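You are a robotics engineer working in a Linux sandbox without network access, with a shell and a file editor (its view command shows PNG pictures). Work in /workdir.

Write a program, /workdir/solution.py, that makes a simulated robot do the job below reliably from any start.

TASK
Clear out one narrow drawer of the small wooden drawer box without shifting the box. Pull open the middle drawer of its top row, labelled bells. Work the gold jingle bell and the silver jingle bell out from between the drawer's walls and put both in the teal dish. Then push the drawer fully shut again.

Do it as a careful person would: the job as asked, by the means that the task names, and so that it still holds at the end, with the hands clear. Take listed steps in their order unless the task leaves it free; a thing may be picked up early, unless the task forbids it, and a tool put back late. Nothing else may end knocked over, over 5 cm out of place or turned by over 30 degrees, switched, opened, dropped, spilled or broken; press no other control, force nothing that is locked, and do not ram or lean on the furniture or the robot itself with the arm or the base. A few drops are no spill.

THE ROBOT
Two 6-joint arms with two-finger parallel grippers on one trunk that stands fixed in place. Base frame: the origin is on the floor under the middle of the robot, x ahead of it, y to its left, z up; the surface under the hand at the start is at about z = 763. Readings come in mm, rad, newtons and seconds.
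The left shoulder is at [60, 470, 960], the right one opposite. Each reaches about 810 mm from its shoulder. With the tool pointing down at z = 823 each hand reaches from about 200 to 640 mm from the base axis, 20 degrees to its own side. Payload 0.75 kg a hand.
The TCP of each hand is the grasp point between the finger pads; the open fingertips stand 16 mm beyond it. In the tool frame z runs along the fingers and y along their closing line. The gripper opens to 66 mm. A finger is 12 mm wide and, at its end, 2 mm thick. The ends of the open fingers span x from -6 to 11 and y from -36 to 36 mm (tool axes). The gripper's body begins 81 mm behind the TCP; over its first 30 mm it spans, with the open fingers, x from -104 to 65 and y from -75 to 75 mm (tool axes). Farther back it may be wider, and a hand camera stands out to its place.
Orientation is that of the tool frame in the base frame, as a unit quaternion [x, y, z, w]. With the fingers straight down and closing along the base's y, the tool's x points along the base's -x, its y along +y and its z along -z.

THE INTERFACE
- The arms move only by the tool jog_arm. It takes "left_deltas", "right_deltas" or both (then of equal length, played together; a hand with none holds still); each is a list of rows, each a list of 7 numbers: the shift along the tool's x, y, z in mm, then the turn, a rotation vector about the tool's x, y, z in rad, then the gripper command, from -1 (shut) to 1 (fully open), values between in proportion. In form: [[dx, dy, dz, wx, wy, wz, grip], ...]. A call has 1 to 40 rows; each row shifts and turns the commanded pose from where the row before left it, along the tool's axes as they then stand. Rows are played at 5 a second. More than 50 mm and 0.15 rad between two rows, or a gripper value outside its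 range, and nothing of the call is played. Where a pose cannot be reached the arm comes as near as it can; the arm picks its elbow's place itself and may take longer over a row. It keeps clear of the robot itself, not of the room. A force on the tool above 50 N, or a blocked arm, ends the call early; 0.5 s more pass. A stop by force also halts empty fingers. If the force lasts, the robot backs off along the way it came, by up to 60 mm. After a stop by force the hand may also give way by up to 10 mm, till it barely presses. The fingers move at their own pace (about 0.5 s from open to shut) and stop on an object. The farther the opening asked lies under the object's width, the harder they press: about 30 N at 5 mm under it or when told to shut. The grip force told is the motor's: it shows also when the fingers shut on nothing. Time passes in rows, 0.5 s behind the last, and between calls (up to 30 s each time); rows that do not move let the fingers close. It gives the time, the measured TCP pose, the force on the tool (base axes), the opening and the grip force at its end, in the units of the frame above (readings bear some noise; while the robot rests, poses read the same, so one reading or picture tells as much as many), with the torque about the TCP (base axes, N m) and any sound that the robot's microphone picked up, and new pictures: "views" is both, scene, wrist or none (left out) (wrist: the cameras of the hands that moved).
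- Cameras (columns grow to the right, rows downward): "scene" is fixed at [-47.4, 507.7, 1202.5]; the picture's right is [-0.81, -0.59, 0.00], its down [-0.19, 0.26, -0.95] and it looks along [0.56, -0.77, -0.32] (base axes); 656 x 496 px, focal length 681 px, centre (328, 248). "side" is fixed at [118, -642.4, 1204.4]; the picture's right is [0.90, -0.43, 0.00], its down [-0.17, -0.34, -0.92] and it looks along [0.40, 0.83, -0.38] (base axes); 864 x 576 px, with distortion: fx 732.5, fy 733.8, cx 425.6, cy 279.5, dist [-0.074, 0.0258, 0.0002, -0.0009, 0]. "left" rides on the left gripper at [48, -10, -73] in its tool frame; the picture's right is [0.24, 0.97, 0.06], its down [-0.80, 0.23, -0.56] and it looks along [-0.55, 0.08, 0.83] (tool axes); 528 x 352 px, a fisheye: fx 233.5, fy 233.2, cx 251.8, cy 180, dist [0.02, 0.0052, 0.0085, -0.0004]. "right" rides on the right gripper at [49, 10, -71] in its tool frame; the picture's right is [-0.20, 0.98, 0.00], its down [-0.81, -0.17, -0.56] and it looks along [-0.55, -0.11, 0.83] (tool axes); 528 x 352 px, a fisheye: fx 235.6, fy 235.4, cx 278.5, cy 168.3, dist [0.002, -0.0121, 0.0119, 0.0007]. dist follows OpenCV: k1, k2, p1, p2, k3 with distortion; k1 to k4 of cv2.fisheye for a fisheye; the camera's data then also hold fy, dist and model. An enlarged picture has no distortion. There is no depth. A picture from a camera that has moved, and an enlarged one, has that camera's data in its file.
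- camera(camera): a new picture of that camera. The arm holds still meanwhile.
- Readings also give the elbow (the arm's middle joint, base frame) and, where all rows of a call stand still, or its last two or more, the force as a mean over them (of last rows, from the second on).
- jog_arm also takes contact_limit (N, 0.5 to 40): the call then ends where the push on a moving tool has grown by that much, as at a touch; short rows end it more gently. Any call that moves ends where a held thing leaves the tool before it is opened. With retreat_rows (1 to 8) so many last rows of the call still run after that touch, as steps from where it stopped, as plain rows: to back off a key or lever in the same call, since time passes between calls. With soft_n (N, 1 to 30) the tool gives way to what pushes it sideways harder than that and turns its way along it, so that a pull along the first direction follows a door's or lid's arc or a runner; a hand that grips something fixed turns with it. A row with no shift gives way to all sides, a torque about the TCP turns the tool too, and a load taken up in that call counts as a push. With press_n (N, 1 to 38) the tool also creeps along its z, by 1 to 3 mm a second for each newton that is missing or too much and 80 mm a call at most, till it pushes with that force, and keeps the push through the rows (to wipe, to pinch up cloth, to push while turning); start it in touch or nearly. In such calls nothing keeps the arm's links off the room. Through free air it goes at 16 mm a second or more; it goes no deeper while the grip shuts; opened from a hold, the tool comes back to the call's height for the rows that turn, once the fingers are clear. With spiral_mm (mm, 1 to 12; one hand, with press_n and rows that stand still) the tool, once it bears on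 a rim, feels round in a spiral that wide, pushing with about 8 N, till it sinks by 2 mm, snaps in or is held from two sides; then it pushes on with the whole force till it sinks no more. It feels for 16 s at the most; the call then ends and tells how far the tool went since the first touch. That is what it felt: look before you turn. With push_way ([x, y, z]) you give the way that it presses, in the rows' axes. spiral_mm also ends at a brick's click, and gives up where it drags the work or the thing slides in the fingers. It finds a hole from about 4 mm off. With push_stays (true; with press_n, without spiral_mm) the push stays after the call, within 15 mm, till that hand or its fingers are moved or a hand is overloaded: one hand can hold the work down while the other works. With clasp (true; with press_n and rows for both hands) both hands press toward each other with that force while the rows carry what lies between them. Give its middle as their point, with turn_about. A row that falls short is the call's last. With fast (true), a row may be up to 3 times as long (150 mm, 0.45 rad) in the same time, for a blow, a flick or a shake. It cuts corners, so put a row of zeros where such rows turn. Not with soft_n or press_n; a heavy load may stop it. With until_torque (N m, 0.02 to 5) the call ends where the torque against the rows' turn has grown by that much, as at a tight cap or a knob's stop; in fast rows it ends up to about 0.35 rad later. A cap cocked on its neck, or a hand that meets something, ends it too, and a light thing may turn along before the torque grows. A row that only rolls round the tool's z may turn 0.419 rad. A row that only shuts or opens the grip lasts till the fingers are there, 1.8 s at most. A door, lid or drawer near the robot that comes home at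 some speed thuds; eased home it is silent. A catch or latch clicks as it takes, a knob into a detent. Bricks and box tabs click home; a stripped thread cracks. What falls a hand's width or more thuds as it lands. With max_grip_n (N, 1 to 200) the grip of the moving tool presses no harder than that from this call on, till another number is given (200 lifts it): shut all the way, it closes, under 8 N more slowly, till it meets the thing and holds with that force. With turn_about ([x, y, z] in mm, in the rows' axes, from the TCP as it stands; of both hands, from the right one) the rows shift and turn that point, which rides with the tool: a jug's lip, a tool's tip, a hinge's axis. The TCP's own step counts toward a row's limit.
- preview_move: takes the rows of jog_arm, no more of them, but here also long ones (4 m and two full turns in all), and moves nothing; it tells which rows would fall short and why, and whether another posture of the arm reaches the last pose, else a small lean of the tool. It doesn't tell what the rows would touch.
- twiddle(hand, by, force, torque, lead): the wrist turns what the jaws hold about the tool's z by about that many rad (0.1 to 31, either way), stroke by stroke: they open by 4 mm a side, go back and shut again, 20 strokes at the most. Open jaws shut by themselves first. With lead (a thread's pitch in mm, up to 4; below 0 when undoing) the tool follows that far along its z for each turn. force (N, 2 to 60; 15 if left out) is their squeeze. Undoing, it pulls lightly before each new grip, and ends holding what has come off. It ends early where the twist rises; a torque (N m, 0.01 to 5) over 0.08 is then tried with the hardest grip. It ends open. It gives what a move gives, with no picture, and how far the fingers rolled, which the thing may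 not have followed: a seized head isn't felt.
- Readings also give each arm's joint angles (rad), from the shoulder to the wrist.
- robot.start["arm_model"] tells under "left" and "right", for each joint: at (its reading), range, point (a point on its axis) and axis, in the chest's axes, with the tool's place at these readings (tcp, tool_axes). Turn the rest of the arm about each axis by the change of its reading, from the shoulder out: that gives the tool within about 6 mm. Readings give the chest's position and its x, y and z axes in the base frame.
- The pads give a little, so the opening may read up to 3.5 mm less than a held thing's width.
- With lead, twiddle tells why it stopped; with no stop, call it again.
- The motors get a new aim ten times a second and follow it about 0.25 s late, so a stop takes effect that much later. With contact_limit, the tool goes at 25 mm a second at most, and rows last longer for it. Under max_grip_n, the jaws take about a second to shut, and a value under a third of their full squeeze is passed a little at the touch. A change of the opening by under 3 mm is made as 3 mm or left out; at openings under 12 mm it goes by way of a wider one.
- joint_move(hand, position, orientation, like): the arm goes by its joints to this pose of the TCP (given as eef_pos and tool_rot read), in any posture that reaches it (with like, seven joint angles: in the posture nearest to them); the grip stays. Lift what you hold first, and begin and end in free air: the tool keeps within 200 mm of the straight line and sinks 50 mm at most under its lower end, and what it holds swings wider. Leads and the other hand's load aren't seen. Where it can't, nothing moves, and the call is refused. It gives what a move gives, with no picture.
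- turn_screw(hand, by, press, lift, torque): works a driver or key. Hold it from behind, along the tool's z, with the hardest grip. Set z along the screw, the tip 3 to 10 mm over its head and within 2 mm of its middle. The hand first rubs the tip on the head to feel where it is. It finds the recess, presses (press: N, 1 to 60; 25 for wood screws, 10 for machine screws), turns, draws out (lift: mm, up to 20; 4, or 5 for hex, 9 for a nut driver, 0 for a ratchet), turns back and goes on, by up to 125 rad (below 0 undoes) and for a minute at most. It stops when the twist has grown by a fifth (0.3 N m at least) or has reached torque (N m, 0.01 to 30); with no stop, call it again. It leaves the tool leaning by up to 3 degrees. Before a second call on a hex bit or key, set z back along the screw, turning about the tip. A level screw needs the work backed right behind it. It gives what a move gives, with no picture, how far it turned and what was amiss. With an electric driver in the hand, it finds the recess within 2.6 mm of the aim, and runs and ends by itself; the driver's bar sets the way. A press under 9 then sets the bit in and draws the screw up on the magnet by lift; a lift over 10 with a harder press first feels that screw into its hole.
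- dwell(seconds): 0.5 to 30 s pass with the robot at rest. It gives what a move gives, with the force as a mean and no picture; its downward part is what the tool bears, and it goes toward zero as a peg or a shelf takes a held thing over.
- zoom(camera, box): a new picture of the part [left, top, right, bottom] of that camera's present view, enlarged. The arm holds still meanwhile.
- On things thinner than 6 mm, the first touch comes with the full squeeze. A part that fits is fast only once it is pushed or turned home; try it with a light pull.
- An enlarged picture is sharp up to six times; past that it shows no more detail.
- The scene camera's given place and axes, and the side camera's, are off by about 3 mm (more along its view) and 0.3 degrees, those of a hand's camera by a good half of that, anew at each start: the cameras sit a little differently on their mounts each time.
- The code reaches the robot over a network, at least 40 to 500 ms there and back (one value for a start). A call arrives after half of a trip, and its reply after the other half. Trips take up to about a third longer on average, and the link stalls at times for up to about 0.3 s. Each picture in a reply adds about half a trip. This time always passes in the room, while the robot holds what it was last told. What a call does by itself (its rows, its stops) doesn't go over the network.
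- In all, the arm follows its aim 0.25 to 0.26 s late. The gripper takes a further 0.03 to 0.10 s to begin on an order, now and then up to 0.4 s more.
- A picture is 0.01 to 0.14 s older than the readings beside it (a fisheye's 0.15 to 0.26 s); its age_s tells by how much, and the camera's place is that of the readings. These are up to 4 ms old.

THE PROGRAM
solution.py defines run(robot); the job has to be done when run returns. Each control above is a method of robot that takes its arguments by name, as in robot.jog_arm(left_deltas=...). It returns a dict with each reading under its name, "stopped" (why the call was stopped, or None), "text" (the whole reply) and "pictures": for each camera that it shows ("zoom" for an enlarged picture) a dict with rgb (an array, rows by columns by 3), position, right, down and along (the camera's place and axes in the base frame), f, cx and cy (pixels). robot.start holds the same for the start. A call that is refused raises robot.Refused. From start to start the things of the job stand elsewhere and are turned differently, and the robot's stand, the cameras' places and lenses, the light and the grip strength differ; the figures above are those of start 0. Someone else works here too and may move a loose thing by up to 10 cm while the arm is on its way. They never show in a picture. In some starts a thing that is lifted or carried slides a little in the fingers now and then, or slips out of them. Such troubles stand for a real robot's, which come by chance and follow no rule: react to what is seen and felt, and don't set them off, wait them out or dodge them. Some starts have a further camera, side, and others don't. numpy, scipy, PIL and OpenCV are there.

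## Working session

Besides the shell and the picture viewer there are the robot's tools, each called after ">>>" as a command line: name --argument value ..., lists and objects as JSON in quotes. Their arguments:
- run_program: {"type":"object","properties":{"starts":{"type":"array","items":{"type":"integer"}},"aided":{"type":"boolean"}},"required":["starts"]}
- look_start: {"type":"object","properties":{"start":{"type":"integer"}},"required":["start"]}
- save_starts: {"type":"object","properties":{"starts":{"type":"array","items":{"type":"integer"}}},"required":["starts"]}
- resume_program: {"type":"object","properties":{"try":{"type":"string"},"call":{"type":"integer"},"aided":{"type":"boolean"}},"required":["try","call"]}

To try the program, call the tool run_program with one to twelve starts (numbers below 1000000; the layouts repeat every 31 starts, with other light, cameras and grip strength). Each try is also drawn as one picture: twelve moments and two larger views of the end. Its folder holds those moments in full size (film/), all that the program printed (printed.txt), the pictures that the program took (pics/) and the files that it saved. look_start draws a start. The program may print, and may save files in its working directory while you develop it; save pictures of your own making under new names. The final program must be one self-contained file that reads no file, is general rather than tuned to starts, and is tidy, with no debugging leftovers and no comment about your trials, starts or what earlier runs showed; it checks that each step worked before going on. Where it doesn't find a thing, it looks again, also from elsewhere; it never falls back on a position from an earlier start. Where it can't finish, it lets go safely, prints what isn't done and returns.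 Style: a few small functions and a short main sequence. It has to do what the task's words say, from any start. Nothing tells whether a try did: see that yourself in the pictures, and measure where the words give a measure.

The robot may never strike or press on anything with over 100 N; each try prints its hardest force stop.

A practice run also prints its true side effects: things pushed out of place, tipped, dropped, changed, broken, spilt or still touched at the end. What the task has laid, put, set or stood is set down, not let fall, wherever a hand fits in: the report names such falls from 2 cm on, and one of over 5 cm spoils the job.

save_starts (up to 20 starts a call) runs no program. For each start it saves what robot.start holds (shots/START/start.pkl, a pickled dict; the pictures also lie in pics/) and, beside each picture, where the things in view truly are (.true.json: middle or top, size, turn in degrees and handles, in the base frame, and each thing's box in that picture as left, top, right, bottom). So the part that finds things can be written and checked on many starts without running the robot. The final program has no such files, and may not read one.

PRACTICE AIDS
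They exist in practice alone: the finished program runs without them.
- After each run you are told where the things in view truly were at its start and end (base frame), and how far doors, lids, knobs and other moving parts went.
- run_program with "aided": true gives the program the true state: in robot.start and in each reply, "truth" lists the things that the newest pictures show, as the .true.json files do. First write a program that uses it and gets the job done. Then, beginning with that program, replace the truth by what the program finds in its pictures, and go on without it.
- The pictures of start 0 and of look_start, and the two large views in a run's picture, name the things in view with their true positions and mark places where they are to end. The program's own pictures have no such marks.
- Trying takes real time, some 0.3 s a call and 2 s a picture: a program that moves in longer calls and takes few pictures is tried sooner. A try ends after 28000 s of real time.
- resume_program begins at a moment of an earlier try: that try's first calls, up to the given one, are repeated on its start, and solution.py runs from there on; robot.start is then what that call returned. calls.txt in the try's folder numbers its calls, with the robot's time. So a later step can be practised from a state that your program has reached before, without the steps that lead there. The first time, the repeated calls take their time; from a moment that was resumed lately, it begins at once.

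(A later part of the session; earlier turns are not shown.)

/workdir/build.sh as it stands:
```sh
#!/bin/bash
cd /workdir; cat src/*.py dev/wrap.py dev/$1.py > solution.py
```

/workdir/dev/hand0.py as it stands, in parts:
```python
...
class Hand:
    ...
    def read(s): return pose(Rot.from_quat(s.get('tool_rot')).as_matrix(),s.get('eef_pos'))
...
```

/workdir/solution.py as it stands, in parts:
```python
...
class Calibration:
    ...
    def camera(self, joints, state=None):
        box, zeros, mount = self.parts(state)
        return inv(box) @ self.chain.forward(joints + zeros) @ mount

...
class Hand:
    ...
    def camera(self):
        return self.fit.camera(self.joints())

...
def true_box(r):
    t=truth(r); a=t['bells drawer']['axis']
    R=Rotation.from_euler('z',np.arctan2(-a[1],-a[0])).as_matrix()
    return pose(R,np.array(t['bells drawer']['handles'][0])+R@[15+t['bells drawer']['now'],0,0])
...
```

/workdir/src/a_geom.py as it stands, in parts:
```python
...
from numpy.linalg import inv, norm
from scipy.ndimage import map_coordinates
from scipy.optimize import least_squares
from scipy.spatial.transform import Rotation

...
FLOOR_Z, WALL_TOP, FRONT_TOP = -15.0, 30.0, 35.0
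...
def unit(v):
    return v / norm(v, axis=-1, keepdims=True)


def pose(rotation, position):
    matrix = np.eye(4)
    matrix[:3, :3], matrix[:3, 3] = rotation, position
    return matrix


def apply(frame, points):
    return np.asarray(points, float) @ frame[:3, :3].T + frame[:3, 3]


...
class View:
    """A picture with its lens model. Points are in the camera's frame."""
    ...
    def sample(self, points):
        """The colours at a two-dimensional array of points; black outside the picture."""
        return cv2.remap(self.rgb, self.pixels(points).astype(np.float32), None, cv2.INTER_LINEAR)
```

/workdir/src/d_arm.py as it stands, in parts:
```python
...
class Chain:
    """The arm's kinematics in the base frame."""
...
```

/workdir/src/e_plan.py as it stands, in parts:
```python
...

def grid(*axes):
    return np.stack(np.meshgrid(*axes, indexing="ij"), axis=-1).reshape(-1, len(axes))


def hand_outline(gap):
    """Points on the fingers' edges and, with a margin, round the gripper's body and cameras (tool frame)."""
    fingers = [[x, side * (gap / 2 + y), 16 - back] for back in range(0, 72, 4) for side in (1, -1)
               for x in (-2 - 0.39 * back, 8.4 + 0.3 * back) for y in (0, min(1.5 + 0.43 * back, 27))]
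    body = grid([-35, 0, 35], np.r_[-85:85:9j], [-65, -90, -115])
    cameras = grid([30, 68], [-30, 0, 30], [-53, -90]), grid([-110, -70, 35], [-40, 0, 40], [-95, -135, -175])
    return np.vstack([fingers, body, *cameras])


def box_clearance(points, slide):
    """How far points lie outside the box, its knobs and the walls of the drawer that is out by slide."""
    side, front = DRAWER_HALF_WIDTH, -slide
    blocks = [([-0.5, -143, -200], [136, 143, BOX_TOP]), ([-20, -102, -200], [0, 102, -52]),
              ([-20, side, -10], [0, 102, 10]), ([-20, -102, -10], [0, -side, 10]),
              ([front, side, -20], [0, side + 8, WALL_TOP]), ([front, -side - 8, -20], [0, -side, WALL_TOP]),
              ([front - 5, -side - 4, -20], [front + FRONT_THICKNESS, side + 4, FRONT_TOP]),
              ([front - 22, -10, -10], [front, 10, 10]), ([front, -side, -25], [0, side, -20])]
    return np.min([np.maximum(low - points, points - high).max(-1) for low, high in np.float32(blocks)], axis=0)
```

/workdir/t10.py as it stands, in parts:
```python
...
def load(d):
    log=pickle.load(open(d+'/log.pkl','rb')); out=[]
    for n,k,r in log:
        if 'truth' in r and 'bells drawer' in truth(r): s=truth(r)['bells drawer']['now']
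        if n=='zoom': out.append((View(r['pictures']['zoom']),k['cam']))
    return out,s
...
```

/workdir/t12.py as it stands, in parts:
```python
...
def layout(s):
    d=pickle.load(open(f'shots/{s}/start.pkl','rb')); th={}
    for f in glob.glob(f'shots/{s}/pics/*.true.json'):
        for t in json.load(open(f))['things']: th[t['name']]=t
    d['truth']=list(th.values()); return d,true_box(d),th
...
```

```bash
cd /workdir && for s in 20 8; do echo == $s; grep -E '##|STOP|SOUND|Error|find|label' runs/009_start$s/out.txt; done; grep -vE '^  move' runs/009_start8/out.txt | sed -E 's/sorting d[^]]*\] 0//; s/zeros.*mount/mount/' | head -36 | cut -c1-150; grep TRUTH runs/009_start8/out.txt | sed -E 's/.*small dra//' | tr '\n' ' '
```

```text
== 20
  find 129 [423.2  44.7 850.2]
  label contrast 0.56 slide 0.1
  label contrast 0.56 slide 64.6
## roll 0 d 30.0 model 16.2 measured 14.7 slide 64.7 65.6
## roll 0 d 46.9 model 21.6 measured 18.0 slide 65.6 68.9
## roll -30 d 43.9 model 28.9 measured 25.2 slide 68.9 70.6
## roll -45 d 25.1 model 20.4 measured 17.5 slide 70.8 71.7
## roll -45 d 43.9 model 29.7 measured 26.1 slide 71.8 73.0
## roll -60 d 43.0 model 28.5 measured 25.2 slide 73.2 74.9
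## roll -90 d 26.0 model 12.7 measured 12.1 slide 74.9 76.2
## roll -90 d 40.4 model 20.4 measured 18.5 slide 76.2 77.4
## roll -135 d 24.4 model 17.6 measured 15.9 slide 77.7 79.0
## roll -135 d 44.8 model 28.0 measured 27.7 slide 79.1 80.4
## roll -180 d 22.9 model 12.1 measured 10.3 slide 80.4 83.1
## roll -180 d 43.2 model 19.2 measured 18.0 slide 83.4 84.6
== 8
  find 112 [459.7 -55.1 837.5]
  label contrast 0.52 slide 0.3
  label contrast 0.55 slide 62.4
## roll 0 d 32.2 model 16.2 measured 14.2 slide 62.0 64.3
## roll 0 d 45.0 model 21.6 measured 16.9 slide 64.3 65.4
## roll -30 d 46.0 model 28.9 measured 25.1 slide 65.4 67.1
## roll -45 d 25.5 model 20.4 measured 17.3 slide 67.1 68.5
## roll -45 d 42.5 model 29.7 measured 24.9 slide 68.6 70.7
## roll -60 d 44.1 model 28.5 measured 24.9 slide 70.7 71.8
## roll -90 d 26.3 model 12.7 measured 11.9 slide 72.0 74.8
## roll -90 d 43.6 model 20.4 measured 19.2 slide 74.8 76.7
## roll -135 d 23.8 model 17.6 measured 15.0 slide 76.9 78.4
## unreachable -135
## roll -180 d 26.3 model 12.1 measured 11.1 slide 78.5 80.7
## roll -180 d 42.2 model 19.2 measured 17.2 slide 80.8 82.8
  find 112 [459.7 -55.1 837.5]
  sight 133 True chi 0 jump [ 2.  -5.7  1.9] box [461.4 -41.4 835.1] mount [0.9 0.8 0.4]
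  sight 124 True chi 2 jump [-0.   1.3 -3.1] box [458.3 -49.8 833.6] mount [1.  0.8 0.7]
  sight 106 True chi 1 jump [-0.9  0.2 -0.1] box [458.2 -51.2 834. ] mount [1.  0.7 1.3]
  sight 67 True chi 1 jump [-0.5  0.  -0. ] box [458.  -51.6 834.7] mount [1.1 0.7 1.4]
  sight 45 True chi 14 jump [-0.7  0.3  0.1] box [457.8 -53.  837.3] mount [1.2 0.6 1.7]
  sight 126 True chi 0 jump [-0.7  1.8  2.1] box [461.1 -55.4 837.1] mount [-1.6 -2.3 -1.4]
  sight 139 True chi 1 jump [ 2.2 -0.4 -1.5] box [458.3 -52.3 837.6] mount [-1.6 -2.  -3.9]
  sight 139 True chi 1 jump [0.9 0.1 0.4] box [457.4 -53.  836.3] mount [-1.6 -2.  -4.2]
  sight 95 True chi 2 jump [-0.5 -0.2 -0.2] box [457.9 -53.  836.3] mount [-1.6 -2.  -3.9]
  sight 60 True chi 3 jump [ 0.2 -0.1  0.1] box [457.6 -52.5 837.6] mount [-1.6 -2.  -4.2]
  sight 126 True chi 1 jump [ 0.   0.2 -0.1] box [457.7 -53.1 836.8] mount [-1.6 -2.1 -4.3]
  label contrast 0.52 slide 0.3
   TRUTH #32 bells dra [58.2 -0.2  0. ] 0.0  small dra [ 68.3  -0.4 -21. ] 0
   TRUTH #36 bells dra [57.2  0.8  0. ] 0.0  small dra [ 67.2   0.6 -21. ] 0
  sight 110 True chi 15 jump [-0.2 -0.4  0.3] box [459.3 -53.3 836.9] mount [-1.7 -2.1 -3.4]
  grip 0 14.8 33.2
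   TRUTH #46 bells dra [57.2  0.8  0. ] 0.2  small dra [ 67.1   1.6 -21. ] 0
   TRUTH #47 bells dra [13.   1.2  0. ] 44.5  small dra [ 67.1   1.6 -21. ] 0
   TRUTH #48 bells dra [-5.   0.8  0. ] 62.0  small dra [ 67.1   1.6 -21. ] 0
  grip 36 35.9 0.1
   TRUTH #52 bells dra [-5.   0.8  0. ] 62.0  small dra [ 67.1   1.6 -21. ] 0
  sight 104 True chi 23 jump [ 0.4  0.  -0. ] box [459.1 -53.4 836.3] mount [-1.6 -2.1 -3.4]
  label contrast 0.55 slide 62.4
   TRUTH #58 bells dra [-5.1  1.8  0. ] 62.0  jingle be [-15.9 -14.1  -5. ] 0 small dra [ 66.1   1.5 -21. ] 0
  sight 85 True chi 12 jump [ 0.7 -0.3 -0.2] box [459.6 -53.4 835.9] mount [-1.5 -2.1 -3.3]
## roll 0 d 32.2 model 16.2 measured 14.2 slide 62.0 64.3
   TRUTH #65 bells dra [-8.1  1.6  0. ] 64.3 jingle be [-25.   25.3  -5. ] 0  jingle be [-19.9 -14.4  -5. ] 0 small dra [ 66.1   1.5 -21. ] 0
  sight 86 True chi 3 jump [0.1 0.1 0.1] box [459.4 -53.5 835.7] mount [-1.6 -2.1 -3.2]
## roll 0 d 45.0 model 21.6 measured 16.9 slide 64.3 65.4
   TRUTH #76 bells dra [-9.1  1.5  0. ] 65.4 jingle be [-26.   25.2  -5. ] 0  jingle be [-20.9 -14.5  -5. ] 0 small dra [ 66.1   1.5 -21. ] 0
  sight 47 True chi 4 jump [ 0.2  0.  -0.1] box [459.  -53.5 835.6] mount [-1.6 -2.1 -3.5]
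## roll -30 d 46.0 model 28.9 measured 25.1 slide 65.4 67.1
   TRUTH #91 bells dra [-10.1   1.4   0. ] 67.1 jingle be [-28.  25.  -5.] 0  jingle be [-22.9 -14.7  -5. ] 0 small dra [ 66.1   1.5 -21. ] 0
  sight 41 True chi 6 jump [ 0.2 -0.1 -0.2] box [458.8 -53.3 835.9] mount [-1.6 -2.1 -3.7]
## roll -45 d 25.5 model 20.4 measured 17.3 slide 67.1 68.5
 [ 68.3  -0.4 -21. ] 0  [ 67.2   0.6 -21. ] 0  [ 67.1   1.6 -21. ] 0  [ 67.1   1.6 -21. ] 0  [ 67.1   1.6 -21. ] 0  [ 67.1   1.6 -21. ] 0  [ 66.1   1.5 -21. ] 0  [ 66.1   1.5 -21. ] 0  [ 66.1   1.5 -21. ] 0  [ 66.1   1.5 -21. ] 0  [ 66.1   1.5 -21. ] 0  [ 66.1   1.5 -21. ] 0  [ 66.1   1.5 -21. ] 0  [ 66.1   1.5 -21. ] 0  [ 66.1   1.5 -21. ] 0  [ 66.1   1.5 -21. ] 0  [ 66.1   1.5 -21. ] 0  [ 66.1   1.5 -21. ] 0 
```

View /workdir/runs/009_start8/film.png

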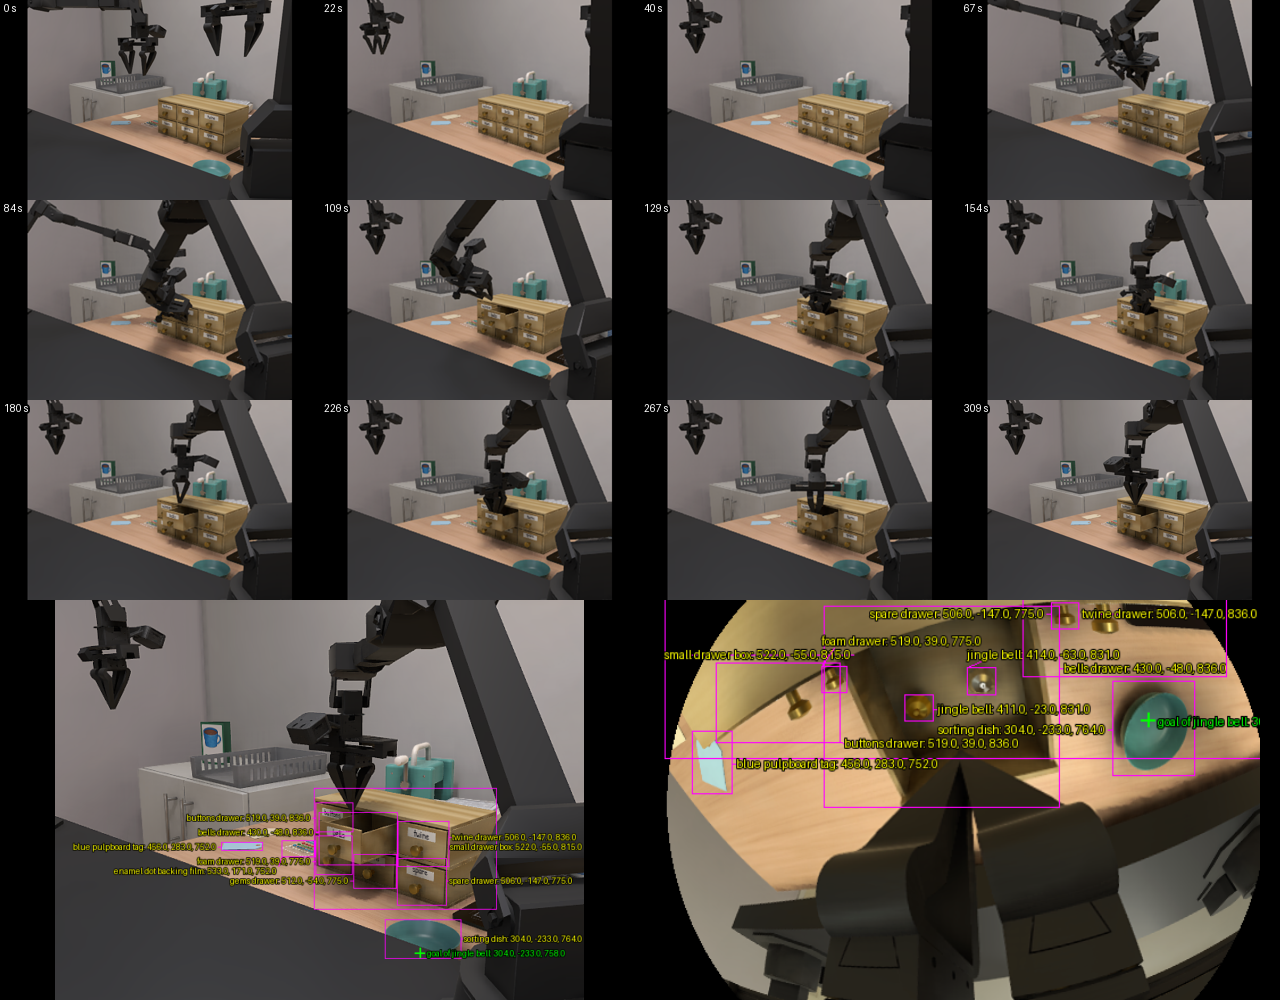

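```bash
cd /workdir; for s in 8 20; do grep -E '^  move' runs/009_start$s/out.txt | awk '{n=$NF; if (n>=32 && n<=60) print}' | cut -c1-140; echo; done
sed -i 's/(-2 - 0.39 \* back, 8.4 + 0.3 \* back)/(-1.5 - 0.38 * back, 8.2 + 0.2 * back)/; s/1.5 + 0.43 \* back/0.6 + 0.44 * back/; s/side + 8, WALL/side + 20, WALL/; s/-side - 8, -20/-side - 20, -20/; s/front - 5, -side - 4/front - 16, -side - 4/' src/e_plan.py; ./build.sh m3
cat > t14.py <<'EOF'
from t12 import *
A=grid(np.r_[-30:46:3],np.r_[-48:49:3],np.r_[-180:180:10])
R=Rotation.from_euler('XYZ',np.c_[A[:,1],180-A[:,0],A[:,2]],degrees=True).as_matrix()
k=abs(R[:,2,1])<0.45; R=R[k]; A=A[k]; print(len(R))
gap=23; P=hand_outline(gap)[:144]
bells=[(x,y) for x in (26,32,40,50) for y in (10,20,28)]+[(44,-28),(62,-28),(68,-28)]
C=[];T=[];D=[]
for x,y in bells:
  c=np.array([x-95,y,-7.3]); cc=[];tt=[];dd=[]
  for px in (0,3,6):
    W=(P-[px,0,10.5])@R.transpose(0,2,1)+c
    back=np.maximum(FLOOR_Z-W[:,:8,2].min(1),0)/-R[:,2,2]; sh=-back[:,None]*R[:,:,2]; W+=sh[:,None]
    W=W.astype(np.float32)
    cl=np.minimum(np.minimum(np.maximum(40.4-abs(W[...,1]),W[...,2]-32),np.maximum(W[...,0]+91,W[...,2]-37)),np.maximum(-.5-W[...,0],W[...,2]-45))
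    cc.append(cl.min(1)); tt.append(c+R@[-px,0,-10.5-200]+sh); dd.append(back)
  C.append(np.concatenate(cc));T.append(np.concatenate(tt));D.append(np.concatenate(dd))
C,T,D=map(np.array,(C,T,D))
print(bells)
for s in (0,3,4,7,11,12,16,21,25,26,29,30,2):
    d,B,th=layout(s); out=[]
    for reach in (594,603):
      for side in ('left','right'):
        sh=apply(inv(B),Chain(d,side).shoulder)
        ok=(norm(T-sh,axis=2)<reach)&(D<2.5)
        out.append(' '.join('%2.0f'%v for v in np.where(ok,C,-9).max(1)))
    print('%2d'%s,' | '.join(out))
c=Chain(d,'left'); print(norm(np.diff(c.points,axis=0),axis=1), norm(c.points[4]-c.points[2]),c.limits)
EOF
python3 t14.py
```

```text
  move l [  9.6 128.2 127.7] err [ 0.3 -0.6  0.1] F [-10.9   9.    0.2] gap 0.0 t 67.1 # 33
  move l [ 40.9 103.3  70.5] err [-0.7 -1.  -0.4] F [-13.9  12.6   0.7] gap 0.0 t 69.1 # 34
  move l [ 40.9 103.3  59.5] err [-0.2 -1.9  3.1] F [-2.7  1.9  7.4] gap 0.0 t 70.6 # 35
  move l [ 40.9 103.3  58.5] err [-1.2 -0.9  4. ] F [ 22.3 -21.8  26.8] gap 0.0 t 72.5 # 36
  move r [-64.3  -0.   22.6] err [ 0.4  0.3 -0.4] F [0.8 1.8 5.5] gap 36.0 t 74.5 # 37
  move r [-34.3  -0.   10.6] err [-0.3  2.1  0. ] F [ -9.1 -13.2   6. ] gap 36.0 t 76.2 # 38
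  move r [-34.3  -0.   10.6] err [0.1 2.6 0. ] F [ 5.6 11.2 -2.9] gap 36.0 t 77.2 # 39
  move r [-34.3  -0.   10.6] err [-0.6  0.8 -1.2] F [ 2.3  4.3 -3.5] gap 36.0 t 78.4 # 40
  move r [-19.3  -0.    7.6] err [-0.9  2.2 -0. ] F [ -8.9 -12.6   4.6] gap 36.0 t 80.6 # 42
  move r [-19.3  -0.    7.6] err [-0.8  2.2 -0.9] F [ 2.4  5.8 -2.6] gap 36.0 t 81.6 # 43
  move r [-19.3  -0.    7.6] err [-0.4  0.4 -0.9] F [ 5.2 12.5 -4.3] gap 36.0 t 82.7 # 44
  move r [-20.    0.5   6.8] err [-0. -0. -0.] F [ 0.7  2.2 -0.3] gap 14.8 t 85.0 # 46
  move r [-66.1   0.    7.6] err [ 1.7  0.6 -0.9] F [ 8.6 15.2 -0.5] gap 14.8 t 88.3 # 47
  move r [-82.8   0.    7.6] err [ 1.1  0.5 -1.1] F [ 7.9 16.4 -1.1] gap 14.8 t 93.0 # 48
  move r [-81.7   0.5   6.5] err [-0.1  0.1  0. ] F [ 3.6  8.8 -0.2] gap 14.8 t 94.1 # 49
  move r [-106.8    0.5   16.5] err [-0.2 -2.7 -6.1] F [ 6.9 16.2 -9. ] gap 35.9 t 97.8 # 51
  move r [-107.    -2.2  100.3] err [-1.3 -2.1 -6.4] F [-1.1  0.4 -9.2] gap 35.9 t 99.5 # 52
  move l [ 39.7 102.3  62.4] err [-0.2 -0.9  0.9] F [ 3.6 -2.6  1.2] gap 0.0 t 101.4 # 53
  move l [ 40.9 103.3  78.5] err [-1.2 -1.5 -4.1] F [-0.4  0.  -8.9] gap 0.0 t 103.0 # 54
  move l [  9.6 128.2 127.7] err [-0.3 -0.2 -3. ] F [ 15.2 -14.1  -1. ] gap 0.0 t 104.5 # 55
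  move l [-217.8  456.   212.7] err [0.4 1.4 1.2] F [10.8 -2.9  3.7] gap 0.0 t 108.8 # 56
  move r [-99.5 -16.6 123.9] err [-2.3  1.4 -3.9] F [ 0.6  2.7 -7.6] gap 35.9 t 110.2 # 57
  move r [-38.8   0.   70. ] err [-2.1  0.6  2.6] F [-18.2 -20.4  -3. ] gap 0.0 t 112.7 # 59

  move r [  11.9 -130.8  127.7] err [-0.1 -0.3  2.8] F [-11.1 -13.   -1.9] gap 0.0 t 70.2 # 32
  move r [  41.2 -103.6   70.5] err [-1.  -1.8  1.3] F [-12.  -13.2   1.1] gap 0.0 t 72.6 # 33
  move r [  41.2 -103.6   59.5] err [-0.5 -1.5  4.9] F [-8.1 -8.1  9.3] gap 0.0 t 74.3 # 34
  move r [  41.2 -103.6   58.5] err [-0.1 -1.8  5.9] F [ 1.1 -0.5 28.4] gap 0.0 t 76.3 # 35
  move l [-64.2   0.   22.6] err [-0.2  0.1  0.3] F [ 1.7 -3.   4.7] gap 36.0 t 78.5 # 36
  move l [-34.2   0.   10.6] err [-1.9 -1.7  2.2] F [-5.9 12.6  3.4] gap 36.0 t 80.5 # 37
  move l [-34.2   0.   10.6] err [ 0.1 -0.6  1.6] F [-2.5  4.2  3.6] gap 36.0 t 81.7 # 38
  move l [-34.2   0.   10.6] err [0.2 0.6 0.6] F [-2.9  9.   3.4] gap 36.0 t 82.9 # 39
  move l [-19.2   0.    7.6] err [ 0.4 -2.7  1.4] F [-7.1 13.2  3.8] gap 36.0 t 85.2 # 41
  move l [-19.2   0.    7.6] err [ 0.6 -0.2  0.4] F [  4.2 -11.6  -3.4] gap 36.0 t 86.3 # 42
  move l [-18.7  -0.2   7.8] err [ 0.   0.  -0.1] F [-0.2  1.9  0.5] gap 14.9 t 88.9 # 44
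  move l [-66.1   0.    7.6] err [ 2.5 -0.   0.2] F [  6.8 -14.1  -0.1] gap 14.9 t 92.3 # 45
  move l [-83.5   0.    7.6] err [0.3 0.1 0. ] F [  5.7 -18.4  -0.9] gap 14.9 t 97.3 # 46
  move l [-83.3   0.1   7.6] err [-0.1  0.   0. ] F [ 1.6 -8.  -0.4] gap 14.9 t 98.5 # 47
  move l [-108.2   -0.2   18. ] err [ 1.3  4.1 -2.8] F [  4.6 -14.5  -8.5] gap 36.0 t 101.7 # 49
  move l [-106.9    3.9  105.2] err [-0.   1.9 -3.2] F [ 0.4  0.3 -9.4] gap 36.0 t 103.5 # 50
  move r [  41.1 -105.4   64.4] err [-0.8  0.7 -0. ] F [ 0.5  1.5 -2.2] gap 0.0 t 105.4 # 51
  move r [  41.2 -103.6   78.5] err [ 0.4  0.4 -2.7] F [ 1.5  0.6 -8.6] gap 0.0 t 107.0 # 52
  move r [  11.9 -130.8  127.7] err [-0.1  0.9 -2.1] F [13.4 14.5 -1.9] gap 0.0 t 108.6 # 53
  move r [-181.4 -482.3  214.5] err [ 0.3 -2.5  3.8] F [11.4  3.5  3.8] gap 0.0 t 113.0 # 54
  move l [-112.    18.2  123.8] err [-0.5 -0.4 -1.6] F [  3.5 -16.7  -0.9] gap 36.0 t 114.6 # 55
  move l [-41.5   0.   70. ] err [-0.7 -0.1  0.7] F [-13.5  16.8  -2.5] gap 0.0 t 117.3 # 57
  move l [-41.5   0.   25. ] err [-0.3 -0.5  1.7] F [ 1.8 -2.9  6.2] gap 0.0 t 119.9 # 59
  move l [-41.5   0.   25. ] err [-0.7 -0.5  0. ] F [ 6.7 -9.2  3.4] gap 0.0 t 121.1 # 60

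20462
[(26, 10), (26, 20), (26, 28), (32, 10), (32, 20), (32, 28), (40, 10), (40, 20), (40, 28), (50, 10), (50, 20), (50, 28), (44, -28), (62, -28), (68, -28)]
 0  1 -2 -4  3 -0 -2  5  2 -1  6  4  1  6  7  6 | -0  2 -1  1  3  2  2  4  5  5  6  6 -5 -2 -4 |  2 -1 -3  4  2 -1  6  4  1  7  5  3  6  7  6 |  1  3  0  2  4  4  4  5  5  6  6  6 -3 -1 -2
 3  0 -3 -5  1 -2 -3  3  1 -2  6  3 -0  6  7  6 |  5  6  3  6  6  5  7  7  6  6  6  6  0  2  3 |  1 -2 -4  2 -1 -2  5  2 -1  6  4  1  6  7  6 |  7  7  3  6  6  5  7  7  6  6  6  6  1  3  5
 4 -5 -7 -9 -4 -5 -7 -1 -4 -6  1 -3 -5  5  6  4 |  5  4  2  5  6  4  6  6  6  6  6  6  0  2  3 | -4 -6 -7 -3 -5 -6 -0 -3 -6  2 -1 -4  5  6  4 |  5  5  3  6  6  5  7  7  6  6  6  6  1  3  5
 7  1 -2 -4  3 -0 -1  5  2  0  6  4  2  6  7  6 | -0  2 -0  1  3  2  3  4  5  6  6  6 -5 -4 -4 |  3 -1 -3  4  2 -1  6  4  1  7  7  3  6  7  6 |  1  3  1  2  4  4  5  6  5  6  6  6 -3 -2 -2
11 -9 -9 -9 -9 -9 -9 -9 -9 -9 -8 -9 -9 -2  2  4 |  5  4  3  5  6  5  7  6  6  6  6  6  0  2  3 | -9 -9 -9 -9 -9 -9 -8 -9 -9 -5 -8 -9 -1  5  4 |  5  6  3  6  6  5  7  7  6  6  6  6  1  3  5
12 -2 -4 -6 -1 -3 -4  2  0 -3  5  1 -2  5  7  6 |  1  3  0  2  3  2  3  4  5  6  6  6 -4 -1 -2 | -1 -3 -5  1 -2 -3  3  1 -2  6  3 -0  6  7  6 |  2  4  0  4  4  4  5  6  5  6  6  6 -2  0 -1
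16  3 -1 -2  4  2 -1  7  4  1  7  7  3  6  7  6 |  7  7  3  6  6  5  7  7  6  6  6  6  1  3  3 |  4  1 -2  5  2  1  7  5  1  7  7  3  6  7  6 |  7  7  3  7  6  6  7  7  6  6  6  6  3  4  5
21  1 -3 -5  1 -2 -3  3  1 -1  5  3  1  6  7  6 | -6 -6 -9 -6 -4 -5 -3 -0 -1 -0  4  4 -9 -8 -9 |  1 -2 -4  3 -0 -2  4  2  0  6  4  2  6  7  6 | -5 -3 -6 -3 -1 -2 -2  0  2  1  5  5 -9 -7 -8
25 -4 -6 -7 -2 -3 -6 -0 -2 -6  2 -0 -4  5  6  4 |  2  4  0  4  4  2  4  5  5  6  6  6 -2  0  1 | -2 -5 -7 -1 -3 -5  1 -1 -4  3  1 -3  5  6  5 |  4  4  1  5  4  4  6  6  5  6  6  6 -1  2  3
26 -6 -9 -9 -6 -7 -9 -5 -7 -8 -3 -4 -7  2  5  4 | -0  2 -1  1  2  2  2  3  5  5  6  6 -5 -3 -4 | -6 -8 -9 -4 -7 -8 -3 -4 -7 -1 -3 -5  4  5  4 |  1  3  0  2  3  2  3  5  5  6  6  6 -4 -1 -2
29  3 -1 -3  4  2 -1  4  3  0  6  4  3  6  7  6 | -9 -9 -9 -9 -9 -9 -9 -9 -9 -5 -6 -8 -9 -9 -9 |  3 -0 -1  5  2 -1  5  4  1  7  7  3  6  7  6 | -9 -9 -9 -9 -9 -9 -8 -8 -8 -5 -2 -4 -9 -9 -9
30 -2 -4 -6 -1 -3 -4  2 -1 -3  5  1 -2  5  7  6 |  2  4  1  4  4  4  5  6  5  6  6  6 -2  1  1 | -1 -3 -5  1 -2 -3  3  1 -2  6  2 -0  6  7  6 |  4  4  2  5  5  4  6  6  5  6  6  6 -1  2  3
 2  7  4  2  7  6  2  7  7  4  7  7  6  6  7  6 |  2  4  2  4  5  4  6  6  5  6  6  6 -2  0 -1 |  7  5  2  7  7  5  7  7  6  7  7  6  6  7  6 |  4  4  3  5  6  4  6  6  6  6  6  6 -1  1  1
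[ 48.1 305.8 200.  100.  104.7] 300.0002348267098 [[-3.  -1.7  0.1 -3.  -1.8 -3. ]
 [ 3.   1.1  3.   3.   2.1  3. ]]
```

```bash
cd /workdir; cat > t15.py <<'EOF'
import pickle,sys
from solution import *
log=pickle.load(open(sys.argv[1]+'/log.pkl','rb'))
f=lambda v:' '.join('%6.1f'%x for x in v*1000)
for i,(n,k,r) in enumerate(log):
    if 'way' in k and int(sys.argv[2])<=i<=int(sys.argv[3]):
        print('%3d'%i,'l' if 'left_deltas' in k else 'r','%2d'%k['step'],'want',' '.join('%4.0f'%x for x in (k['q']-k['first'])[:5]*1000),'| miss',f((k['q']-k['reached'])[:5]),'| lag',f((k['q']+k['lead']-k['reached'])[:5]),(k['tool']-k['goal'])[:3,3])
EOF
python3 t15.py runs/009_start8 37 44;python3 t15.py runs/009_start8 57 100
```

```text
 37 r 25 want  165  185  175 -563  -81 | miss    1.5   -0.8    2.4   -4.4    2.3 | lag    1.8    8.4    8.9   -4.6   -7.0 [ 0.4  0.3 -0.4]
 38 r  8 want  -58   50  -49  -24  -41 | miss   -1.8   -4.9   11.0   -6.9   -4.0 | lag   -2.9    3.9    3.4   -8.8  -12.3 [-0.3  2.1  0. ]
 39 r  8 want   -2   -5   11   -7   -4 | miss   -1.6   -4.6    7.8    2.3    1.5 | lag   -3.4  -25.8   15.2   -2.1   -8.4 [0.1 2.6 0. ]
 40 r  8 want   -2   -5    8    2    1 | miss   -1.6   -4.5    5.2   -4.1   -2.9 | lag   -3.4  -25.7   12.6   -1.4   -5.4 [-0.6  0.8 -1.2]
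 42 r  4 want  -30   19  -27   -8  -21 | miss   -3.8   -3.9    5.5    3.0   -1.8 | lag   -5.6    3.0    0.4   -0.4  -11.1 [-0.9  2.2 -0. ]
 43 r  4 want   -4   -4    6    3   -2 | miss   -2.3   -4.3    5.4   -0.9    2.4 | lag   -5.6  -25.5   12.8    0.2   -7.7 [-0.8  2.2 -0.9]
 44 r  4 want   -2   -4    5   -1    2 | miss   -1.9   -2.8   -0.4    6.0   -1.0 | lag   -5.2  -24.0    7.1    5.5    3.4 [-0.4  0.4 -0.9]
 57 r 25 want -107 -120  -30  310  -60 | miss   -7.5   -8.4   -2.0    8.1    0.0 | lag  -10.8  -34.4   -7.3   13.4  -10.0 [-2.3  1.4 -3.9]
 59 r 25 want -306  410 -678  697  430 | miss   -2.4    9.2   -8.5   -3.4    3.4 | lag   -8.1   14.6  -14.6    4.3    7.9 [-2.1  0.6  2.6]
 61 r  8 want   -2   43   80   -1 -116 | miss    0.5    9.3  -13.9   -0.9   16.7 | lag   -6.1   17.1   -9.0    1.2    6.6 [0.5 0.4 1.1]
 62 r  1 want    3    5   -6   -1   13 | miss   -0.8    0.2   -2.3    0.3   -0.2 | lag   -0.2   10.4  -10.8    2.3    5.7 [-0.7 -0.3 -0.5]
 63 r  1 want    1   -4    5    0   -4 | miss    0.5   -6.4    1.3    5.6   -0.7 | lag   -2.5  -34.8    3.8    7.7   -8.3 [ 0.9 -1.2 -3.1]
 64 r  1 want    3  -10    9    6   -4 | miss   -2.7   -9.7   -0.6    4.3    6.2 | lag   -2.0  -38.1    1.9   10.6   -1.4 [-0.5  0.4 -5.5]
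 65 r  1 want   -0  -14    7    4    3 | miss   -0.3   -9.7   -3.6    3.7   -6.4 | lag   -3.8  -38.1   -1.4   10.1   -0.6 [-1.4 -3.  -6.4]
 66 r  3 want   -5   -2  -19    4    1 | miss    2.1   -2.2    0.2   -2.6    0.0 | lag   -4.6  -30.6   -8.3    3.8   -0.9 [ 0.4 -0.5 -1.2]
 67 r 10 want   -2  -26 -108   -3  131 | miss   -1.1  -14.5   10.5    4.9  -10.2 | lag   -6.9  -42.9    2.0    2.7   -6.8 [-0.  -0.6 -4.9]
 68 r 25 want   -6   -5   -8    5   -2 | miss    0.6   -4.3    6.5   -0.3   -0.2 | lag   -5.3  -35.1    0.5    5.1   -5.4 [ 0.9  0.8 -0.5]
 70 r  8 want    1   45  127   -0 -170 | miss   -0.1   -2.9    5.8    0.6   -2.0 | lag   -3.1    7.3    6.6    3.1   -7.3 [0.6 0.6 0.1]
 71 r  1 want    2   -7   14    1   -6 | miss    2.3   -6.7    7.6    0.5    0.0 | lag    1.9  -37.5   10.7    3.0   -6.0 [ 1.9  0.2 -1.5]
 72 r  1 want    5  -11   15    1   -4 | miss    1.4  -10.5    3.8    1.4    3.3 | lag    1.0  -41.3    9.3    3.9   -2.8 [ 1.1 -0.3 -4.7]
 73 r  1 want    4  -14   11    1   -0 | miss    0.4   -7.2   -3.6    1.9    0.2 | lag   -0.0  -38.0    3.5    4.4   -1.6 [-0.6 -1.8 -5. ]
 74 r  1 want    3  -11    4    2   -3 | miss   -1.1   -4.8   -1.2    2.6    1.1 | lag   -1.5  -38.0    4.4    7.8   -3.6 [-0.5 -0.5 -3. ]
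 75 r  1 want    1   -9    6    3   -2 | miss   -0.3   -0.7   -3.9    2.9    2.5 | lag   -3.3  -35.8    1.2    8.1   -2.2 [-0.1 -0.8 -1.5]
 76 r  1 want    2   -4    3    3   -1 | miss    0.2   -0.5   -2.4    2.8    0.9 | lag   -0.2  -35.9    1.1    8.1   -1.0 [ 0.2 -0.8 -1. ]
 77 r  3 want   -4    7  -17    3    8 | miss    1.5   -1.8   -0.8   -0.3   -2.0 | lag   -4.1    7.3   -4.5    5.0   -1.0 [ 0.2 -1.1 -1.2]
 78 r 10 want   -7  -35 -151   -0  182 | miss   -2.0   -2.3   -5.3    1.5    1.4 | lag   -6.9  -37.7   -9.2    4.0    1.6 [-1.2 -0.4 -2.9]
 79 r 25 want  -11   18  -43    2   19 | miss    0.8   -0.4   -0.2   -2.0   -3.2 | lag   -5.0    8.0   -6.2    3.2   -2.4 [-0.4 -0.6 -0.3]
 81 r  8 want    1   45  127   -2 -176 | miss   -0.3   -0.5    9.1    1.0   -5.0 | lag   -3.2    7.7   11.7    0.7   -9.7 [0.9 1.1 2.4]
 82 r  8 want   -0   -1    9    1   -5 | miss   -0.2    1.3    4.3    2.8   -1.2 | lag   -3.2  -12.8    9.3    5.3   -7.9 [1.  0.6 2. ]
 83 r  8 want   -0    1    4    3   -1 | miss   -0.7    2.3    3.4    1.0   -2.1 | lag   -3.7  -11.8    8.4    6.2   -5.7 [0.3 0.7 2.3]
 84 r  8 want   -1    2    3    1   -2 | miss   -0.9   -0.7    3.4   -0.1   -1.6 | lag   -3.9    7.3    8.4    2.4   -8.4 [-0.1  0.7  0.6]
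 85 r  1 want    1   -5   11   -0   -5 | miss    1.7   -2.2    4.9    3.6   -0.0 | lag   -1.3  -38.5    9.8    6.1   -6.8 [ 1.9 -0.2  0.2]
 86 r  1 want    4   -6   13    4   -4 | miss   -1.7   -3.4    2.4    4.2   -2.5 | lag   -2.2  -39.7    9.3    9.4   -9.3 [-0.3 -0.1 -1.2]
 87 r  1 want    0   -8   10    4   -6 | miss    0.2   -4.1    1.2    4.1   -0.7 | lag   -3.1  -40.4    9.1    9.4   -7.5 [ 0.5 -0.8 -1.9]
 88 r  1 want    2   -8    9    4   -4 | miss   -1.6   -4.9    3.1    4.1   -1.8 | lag   -2.7  -41.2   11.5    9.3   -8.8 [-0.1 -0.  -1.8]
 89 r  1 want    1   -9   11    4   -5 | miss    0.7   -4.2    0.3    4.9   -1.6 | lag   -2.5  -40.5   10.0   10.2   -8.6 [ 0.7 -1.4 -2.2]
 90 r  1 want    3   -8    8    5   -5 | miss    1.8   -3.3   -0.6    4.0    0.4 | lag    0.7  -39.6    9.1    9.3   -6.6 [ 1.2 -1.5 -2. ]
 91 r  1 want    4   -7    7    4   -3 | miss    3.3   -4.5    1.7    4.0   -0.7 | lag    2.2  -40.8   11.2    9.3   -7.6 [ 2.  -1.7 -2. ]
 92 r  3 want   -1    3  -13    4    6 | miss   -0.9    0.9    3.8   -0.3   -3.5 | lag   -4.2    8.9   -2.3    5.0   -4.0 [-0.2  0.7  1.6]
 93 r 10 want  -12  -25 -160   -0  186 | miss   -0.7    0.2   -5.3    0.3    6.1 | lag   -6.2  -36.1   -9.9    2.7    4.2 [-0.2  0.3 -1.5]
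 94 r 25 want   14  -33   56    0  -22 | miss   -0.5   -4.4   -0.5   -1.0    0.1 | lag   -1.6  -40.6    9.7    1.5   -6.7 [-0.6  0.  -2.6]
 96 r  8 want   -0   28   90   -1 -123 | miss   -2.4   -5.7   13.0    1.4  -13.2 | lag   -6.0    2.4   23.0    3.9  -20.1 [-0.8  0.8  0.7]
 97 r  1 want   -0  -10   21    1  -17 | miss    0.0   -1.5   -1.3    0.9   -1.3 | lag   -3.5  -39.5   11.1    3.4  -10.5 [-0.3 -0.7 -1.2]
 98 r  1 want    2   -6    6    1   -5 | miss   -2.1   -0.7   -3.8    3.6    5.5 | lag   -3.4  -39.2    8.1    6.1   -4.3 [-0.4  0.3 -1.5]
 99 r  1 want    0   -5    4    4    2 | miss   -0.2   -2.3    1.9    3.3   -4.9 | lag   -3.7  -40.8   12.2    8.5   -4.4 [ 0.  -0.9 -0.7]
100 r  1 want    2   -6    9    3   -8 | miss   -1.0   -6.7   10.6    3.2   -9.1 | lag   -2.3  -45.3   21.0    8.5  -16.7 [ 0.3  0.2 -0.6]
```

```bash
cd /workdir && python3 - <<'EOF'
s=open('src/e_plan.py').read()
g=s[s.index('def grid('):s.index('def hand_outline')]
open('src/e_plan.py','w').write(s.replace(g,''))
s=open('src/a_geom.py').read()
s=s.replace('def pose(rotation',g+'def pose(rotation')
s=s.replace('from scipy.ndimage import map_coordinates','from scipy.ndimage import map_coordinates, maximum_filter').replace('from scipy.spatial','from scipy.signal import fftconvolve\nfrom scipy.spatial')
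open('src/a_geom.py','w').write(s)
EOF
cat > src/c_things.py <<'EOF'
# ---------------------------------------------------------------- seeing the bells and the dish

def round_things(view, camera, middle, span, grain=0.25):
    """Bell-sized round things within span of middle and at its height, as rows x, y, z, radius, roundness."""
    eye = camera[:3, 3]
    across = unit(np.cross(middle - eye, [0, 1, 0]))
    steps = np.arange(-span, span, grain)
    points = middle + steps[:, None, None] * across + steps[:, None] * np.cross(unit(middle - eye), across)
    colours = np.log(cv2.GaussianBlur(view.sample(apply(inv(camera), points)), (0, 0), 1.2) + 20)
    layers = colours.mean(2), colours[..., 0] - colours[..., 2]
    edges = sum((np.gradient(layer, axis=0) + 1j * np.gradient(layer, axis=1)) ** 2 for layer in layers)
    edges /= abs(edges) + 6 * np.median(abs(edges[edges != 0]))

    offsets = np.arange(-13, 13.01, grain)[:, None] + 1j * np.arange(-13, 13.01, grain)
    radii = np.arange(7, 10.6, 0.25)
    rings = np.exp(-((abs(offsets) - radii[:, None, None]) / 0.45) ** 2 - 2j * np.angle(offsets))
    fits = np.array([fftconvolve(edges, ring / abs(ring).sum(), "same").real for ring in rings], np.float32)
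    roundness = fits.max(0)
    peaks = (roundness == maximum_filter(roundness, int(14 / grain))) & (roundness > 0.15)
    rays = points[peaks] - eye
    return np.c_[eye + rays * (middle[2] - eye[2]) / rays[:, 2:], radii[fits.argmax(0)[peaks]], roundness[peaks]]


EOF
./build.sh m3
cat > t16.py <<'EOF'
import pickle,sys,time
from solution import *
np.set_printoptions(precision=2)
for d in sys.argv[1:]:
    log=pickle.load(open(d+'/log.pkl','rb')); B=inv(true_box(log[0][2])); print(d)
    for n,k,r in log:
        bs=[(apply(B,t['centre']),t['size'][0]) for t in r.get('truth',[]) if 'jingle' in t['name']]
        if n=='zoom' and 'cam' in k:
            t=time.time(); o=round_things(View(r['pictures']['zoom']),k['cam'],np.array([-45,0,-7.3]),60)
            o=o[np.argsort(-o[:,4])]
            print(k['cam'][:3,3].round(),'%.1fs'%(time.time()-t),*[x[[0,1,3,4]] for x in o[:4]])
    print(bs)
EOF
python3 t16.py runs/007_start{20,5,26}
```

```text
runs/007_start20
[-190.   12.  170.] 0.2s [-39.44  22.84   9.     0.87] [-25.14 -13.61   9.25   0.58] [-98.98  -1.04   8.25   0.51] [-65.72   5.38   7.75   0.39]
[-132.   10.  170.] 0.2s [-39.97  22.28   9.     0.9 ] [-25.48 -15.13   8.75   0.56] [-63.12 -46.31   7.75   0.36] [-103.17   -0.19    9.      0.33]
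[-85.  21. 152.] 0.2s [-40.15  22.8    9.25   0.95] [-25.98 -14.99   8.5    0.69] [-79.29  34.35   7.     0.33] [-95.8  -10.67   7.     0.33]
[-50.  30. 143.] 0.2s [-40.62  22.04   9.5    0.96] [-26.56 -15.52   8.75   0.75] [-91.78  35.47   8.75   0.33] [  7.87 -43.9    7.     0.31]
[-51.  -2. 142.] 0.2s [-40.48  22.07   9.25   0.96] [-25.14 -14.05   8.75   0.69] [ -8.74 -46.78   7.25   0.32] [-76.82  31.04   7.5    0.26]
[(array([-41.54,  21.91,  -4.  ]), 19.0), (array([-28.09, -15.12,  -4.  ]), 19.0)]
runs/007_start5
[-191.   -9.  171.] 0.2s [-24.99 -27.08   7.5    0.59] [-99.4   -1.15   7.25   0.47] [-53.55  21.61   8.     0.44] [-66.32   9.85   7.75   0.42]
[-130.  -10.  170.] 0.2s [-53.75  22.03   8.     0.89] [-25.15 -26.83   7.5    0.75] [-102.01   -0.77    7.      0.33] [-63.58  46.74   7.75   0.31]
[-84. -19. 151.] 0.2s [-53.52  21.72   7.75   0.92] [-25.24 -27.16   7.75   0.68] [ 2.44 50.15 10.5   0.31] [-93.06  10.72   9.     0.3 ]
[-49. -30. 142.] 0.2s [-53.47  21.94   7.75   0.92] [-24.89 -27.06   8.25   0.62] [  0.99 -50.48   7.     0.25] [-89.16 -37.54   7.     0.25]
[(array([-55.64,  21.64,  -5.  ]), 16.0), (array([-27.04, -27.5 ,  -5.  ]), 16.0)]
runs/007_start26
[-189.  -10.  172.] 0.2s [-26.14  -4.73   7.5    0.58] [-49.14  27.5    7.     0.45] [-88.58   2.97   8.75   0.42] [-65.34   8.43   7.5    0.4 ]
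[-129.   -9.  172.] 0.2s [-49.68  28.33   7.75   0.92] [-25.15  -4.33   7.5    0.64] [-88.89   9.42   8.75   0.38] [-99.6   -2.32   7.     0.36]
[-85. -20. 151.] 0.2s [-49.7   28.21   7.75   0.94] [-25.44  -4.32   7.5    0.69] [-17.7  -55.31   8.5    0.36] [-93.44 -10.03   7.     0.35]
[-51. -31. 139.] 0.2s [-50.19  28.31   7.5    0.94] [-25.75  -4.43   8.     0.72] [-19.02 -52.11   8.75   0.28] [-89.54 -37.24   8.25   0.27]
[(array([-50.46,  28.26,  -6.  ]), 16.0), (array([-25.79,  -4.54,  -6.  ]), 16.0)]
```

```bash
cd /workdir && cat > t17.py <<'EOF'
import pickle,sys,time
from solution import *
# profile: ring evidence over (r,z) for known centres
out=[]
for d,c,D in (('runs/007_start20',[-40.3,22.2],19),('runs/007_start5',[-53.6,21.9],16),('runs/007_start26',[-49.9,28.3],16)):
    log=pickle.load(open(d+'/log.pkl','rb')); acc=0
    z,r,a=np.meshgrid(np.arange(8,-16,-.1),np.arange(0,12,.1),np.linspace(0,6.28,60),indexing='ij')
    for n,k,rr in [l for l in log if l[0]=='zoom'][1:]:
        v=View(rr['pictures']['zoom']); v.rgb=cv2.GaussianBlur(v.rgb,(0,0),.8)
        o=round_things(v,k['cam'],np.array([-45,0,-15+.45*D]),60); c=o[o[:,4].argmax()]
        s=lambda dr:np.log(v.sample(apply(inv(k['cam']),np.stack([c[0]+(r+dr)*np.cos(a),c[1]+(r+dr)*np.sin(a),z],-1)).reshape(240,-1,3))+20).reshape(240,120,60,3)
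        g=norm(s(.15)-s(-.15),axis=-1); acc=acc+np.mean(g/(g+.1),-1)
    im=cv2.resize(cv2.applyColorMap((acc/acc.max()*255).astype(np.uint8),cv2.COLORMAP_VIRIDIS),None,fx=2,fy=2); im[::20,::3]=255; im[::3,::20]=255; out.append(im)
cv2.imwrite('v/a.png',np.hstack(out))
EOF
python3 t17.py
```

```text
(no output)
```

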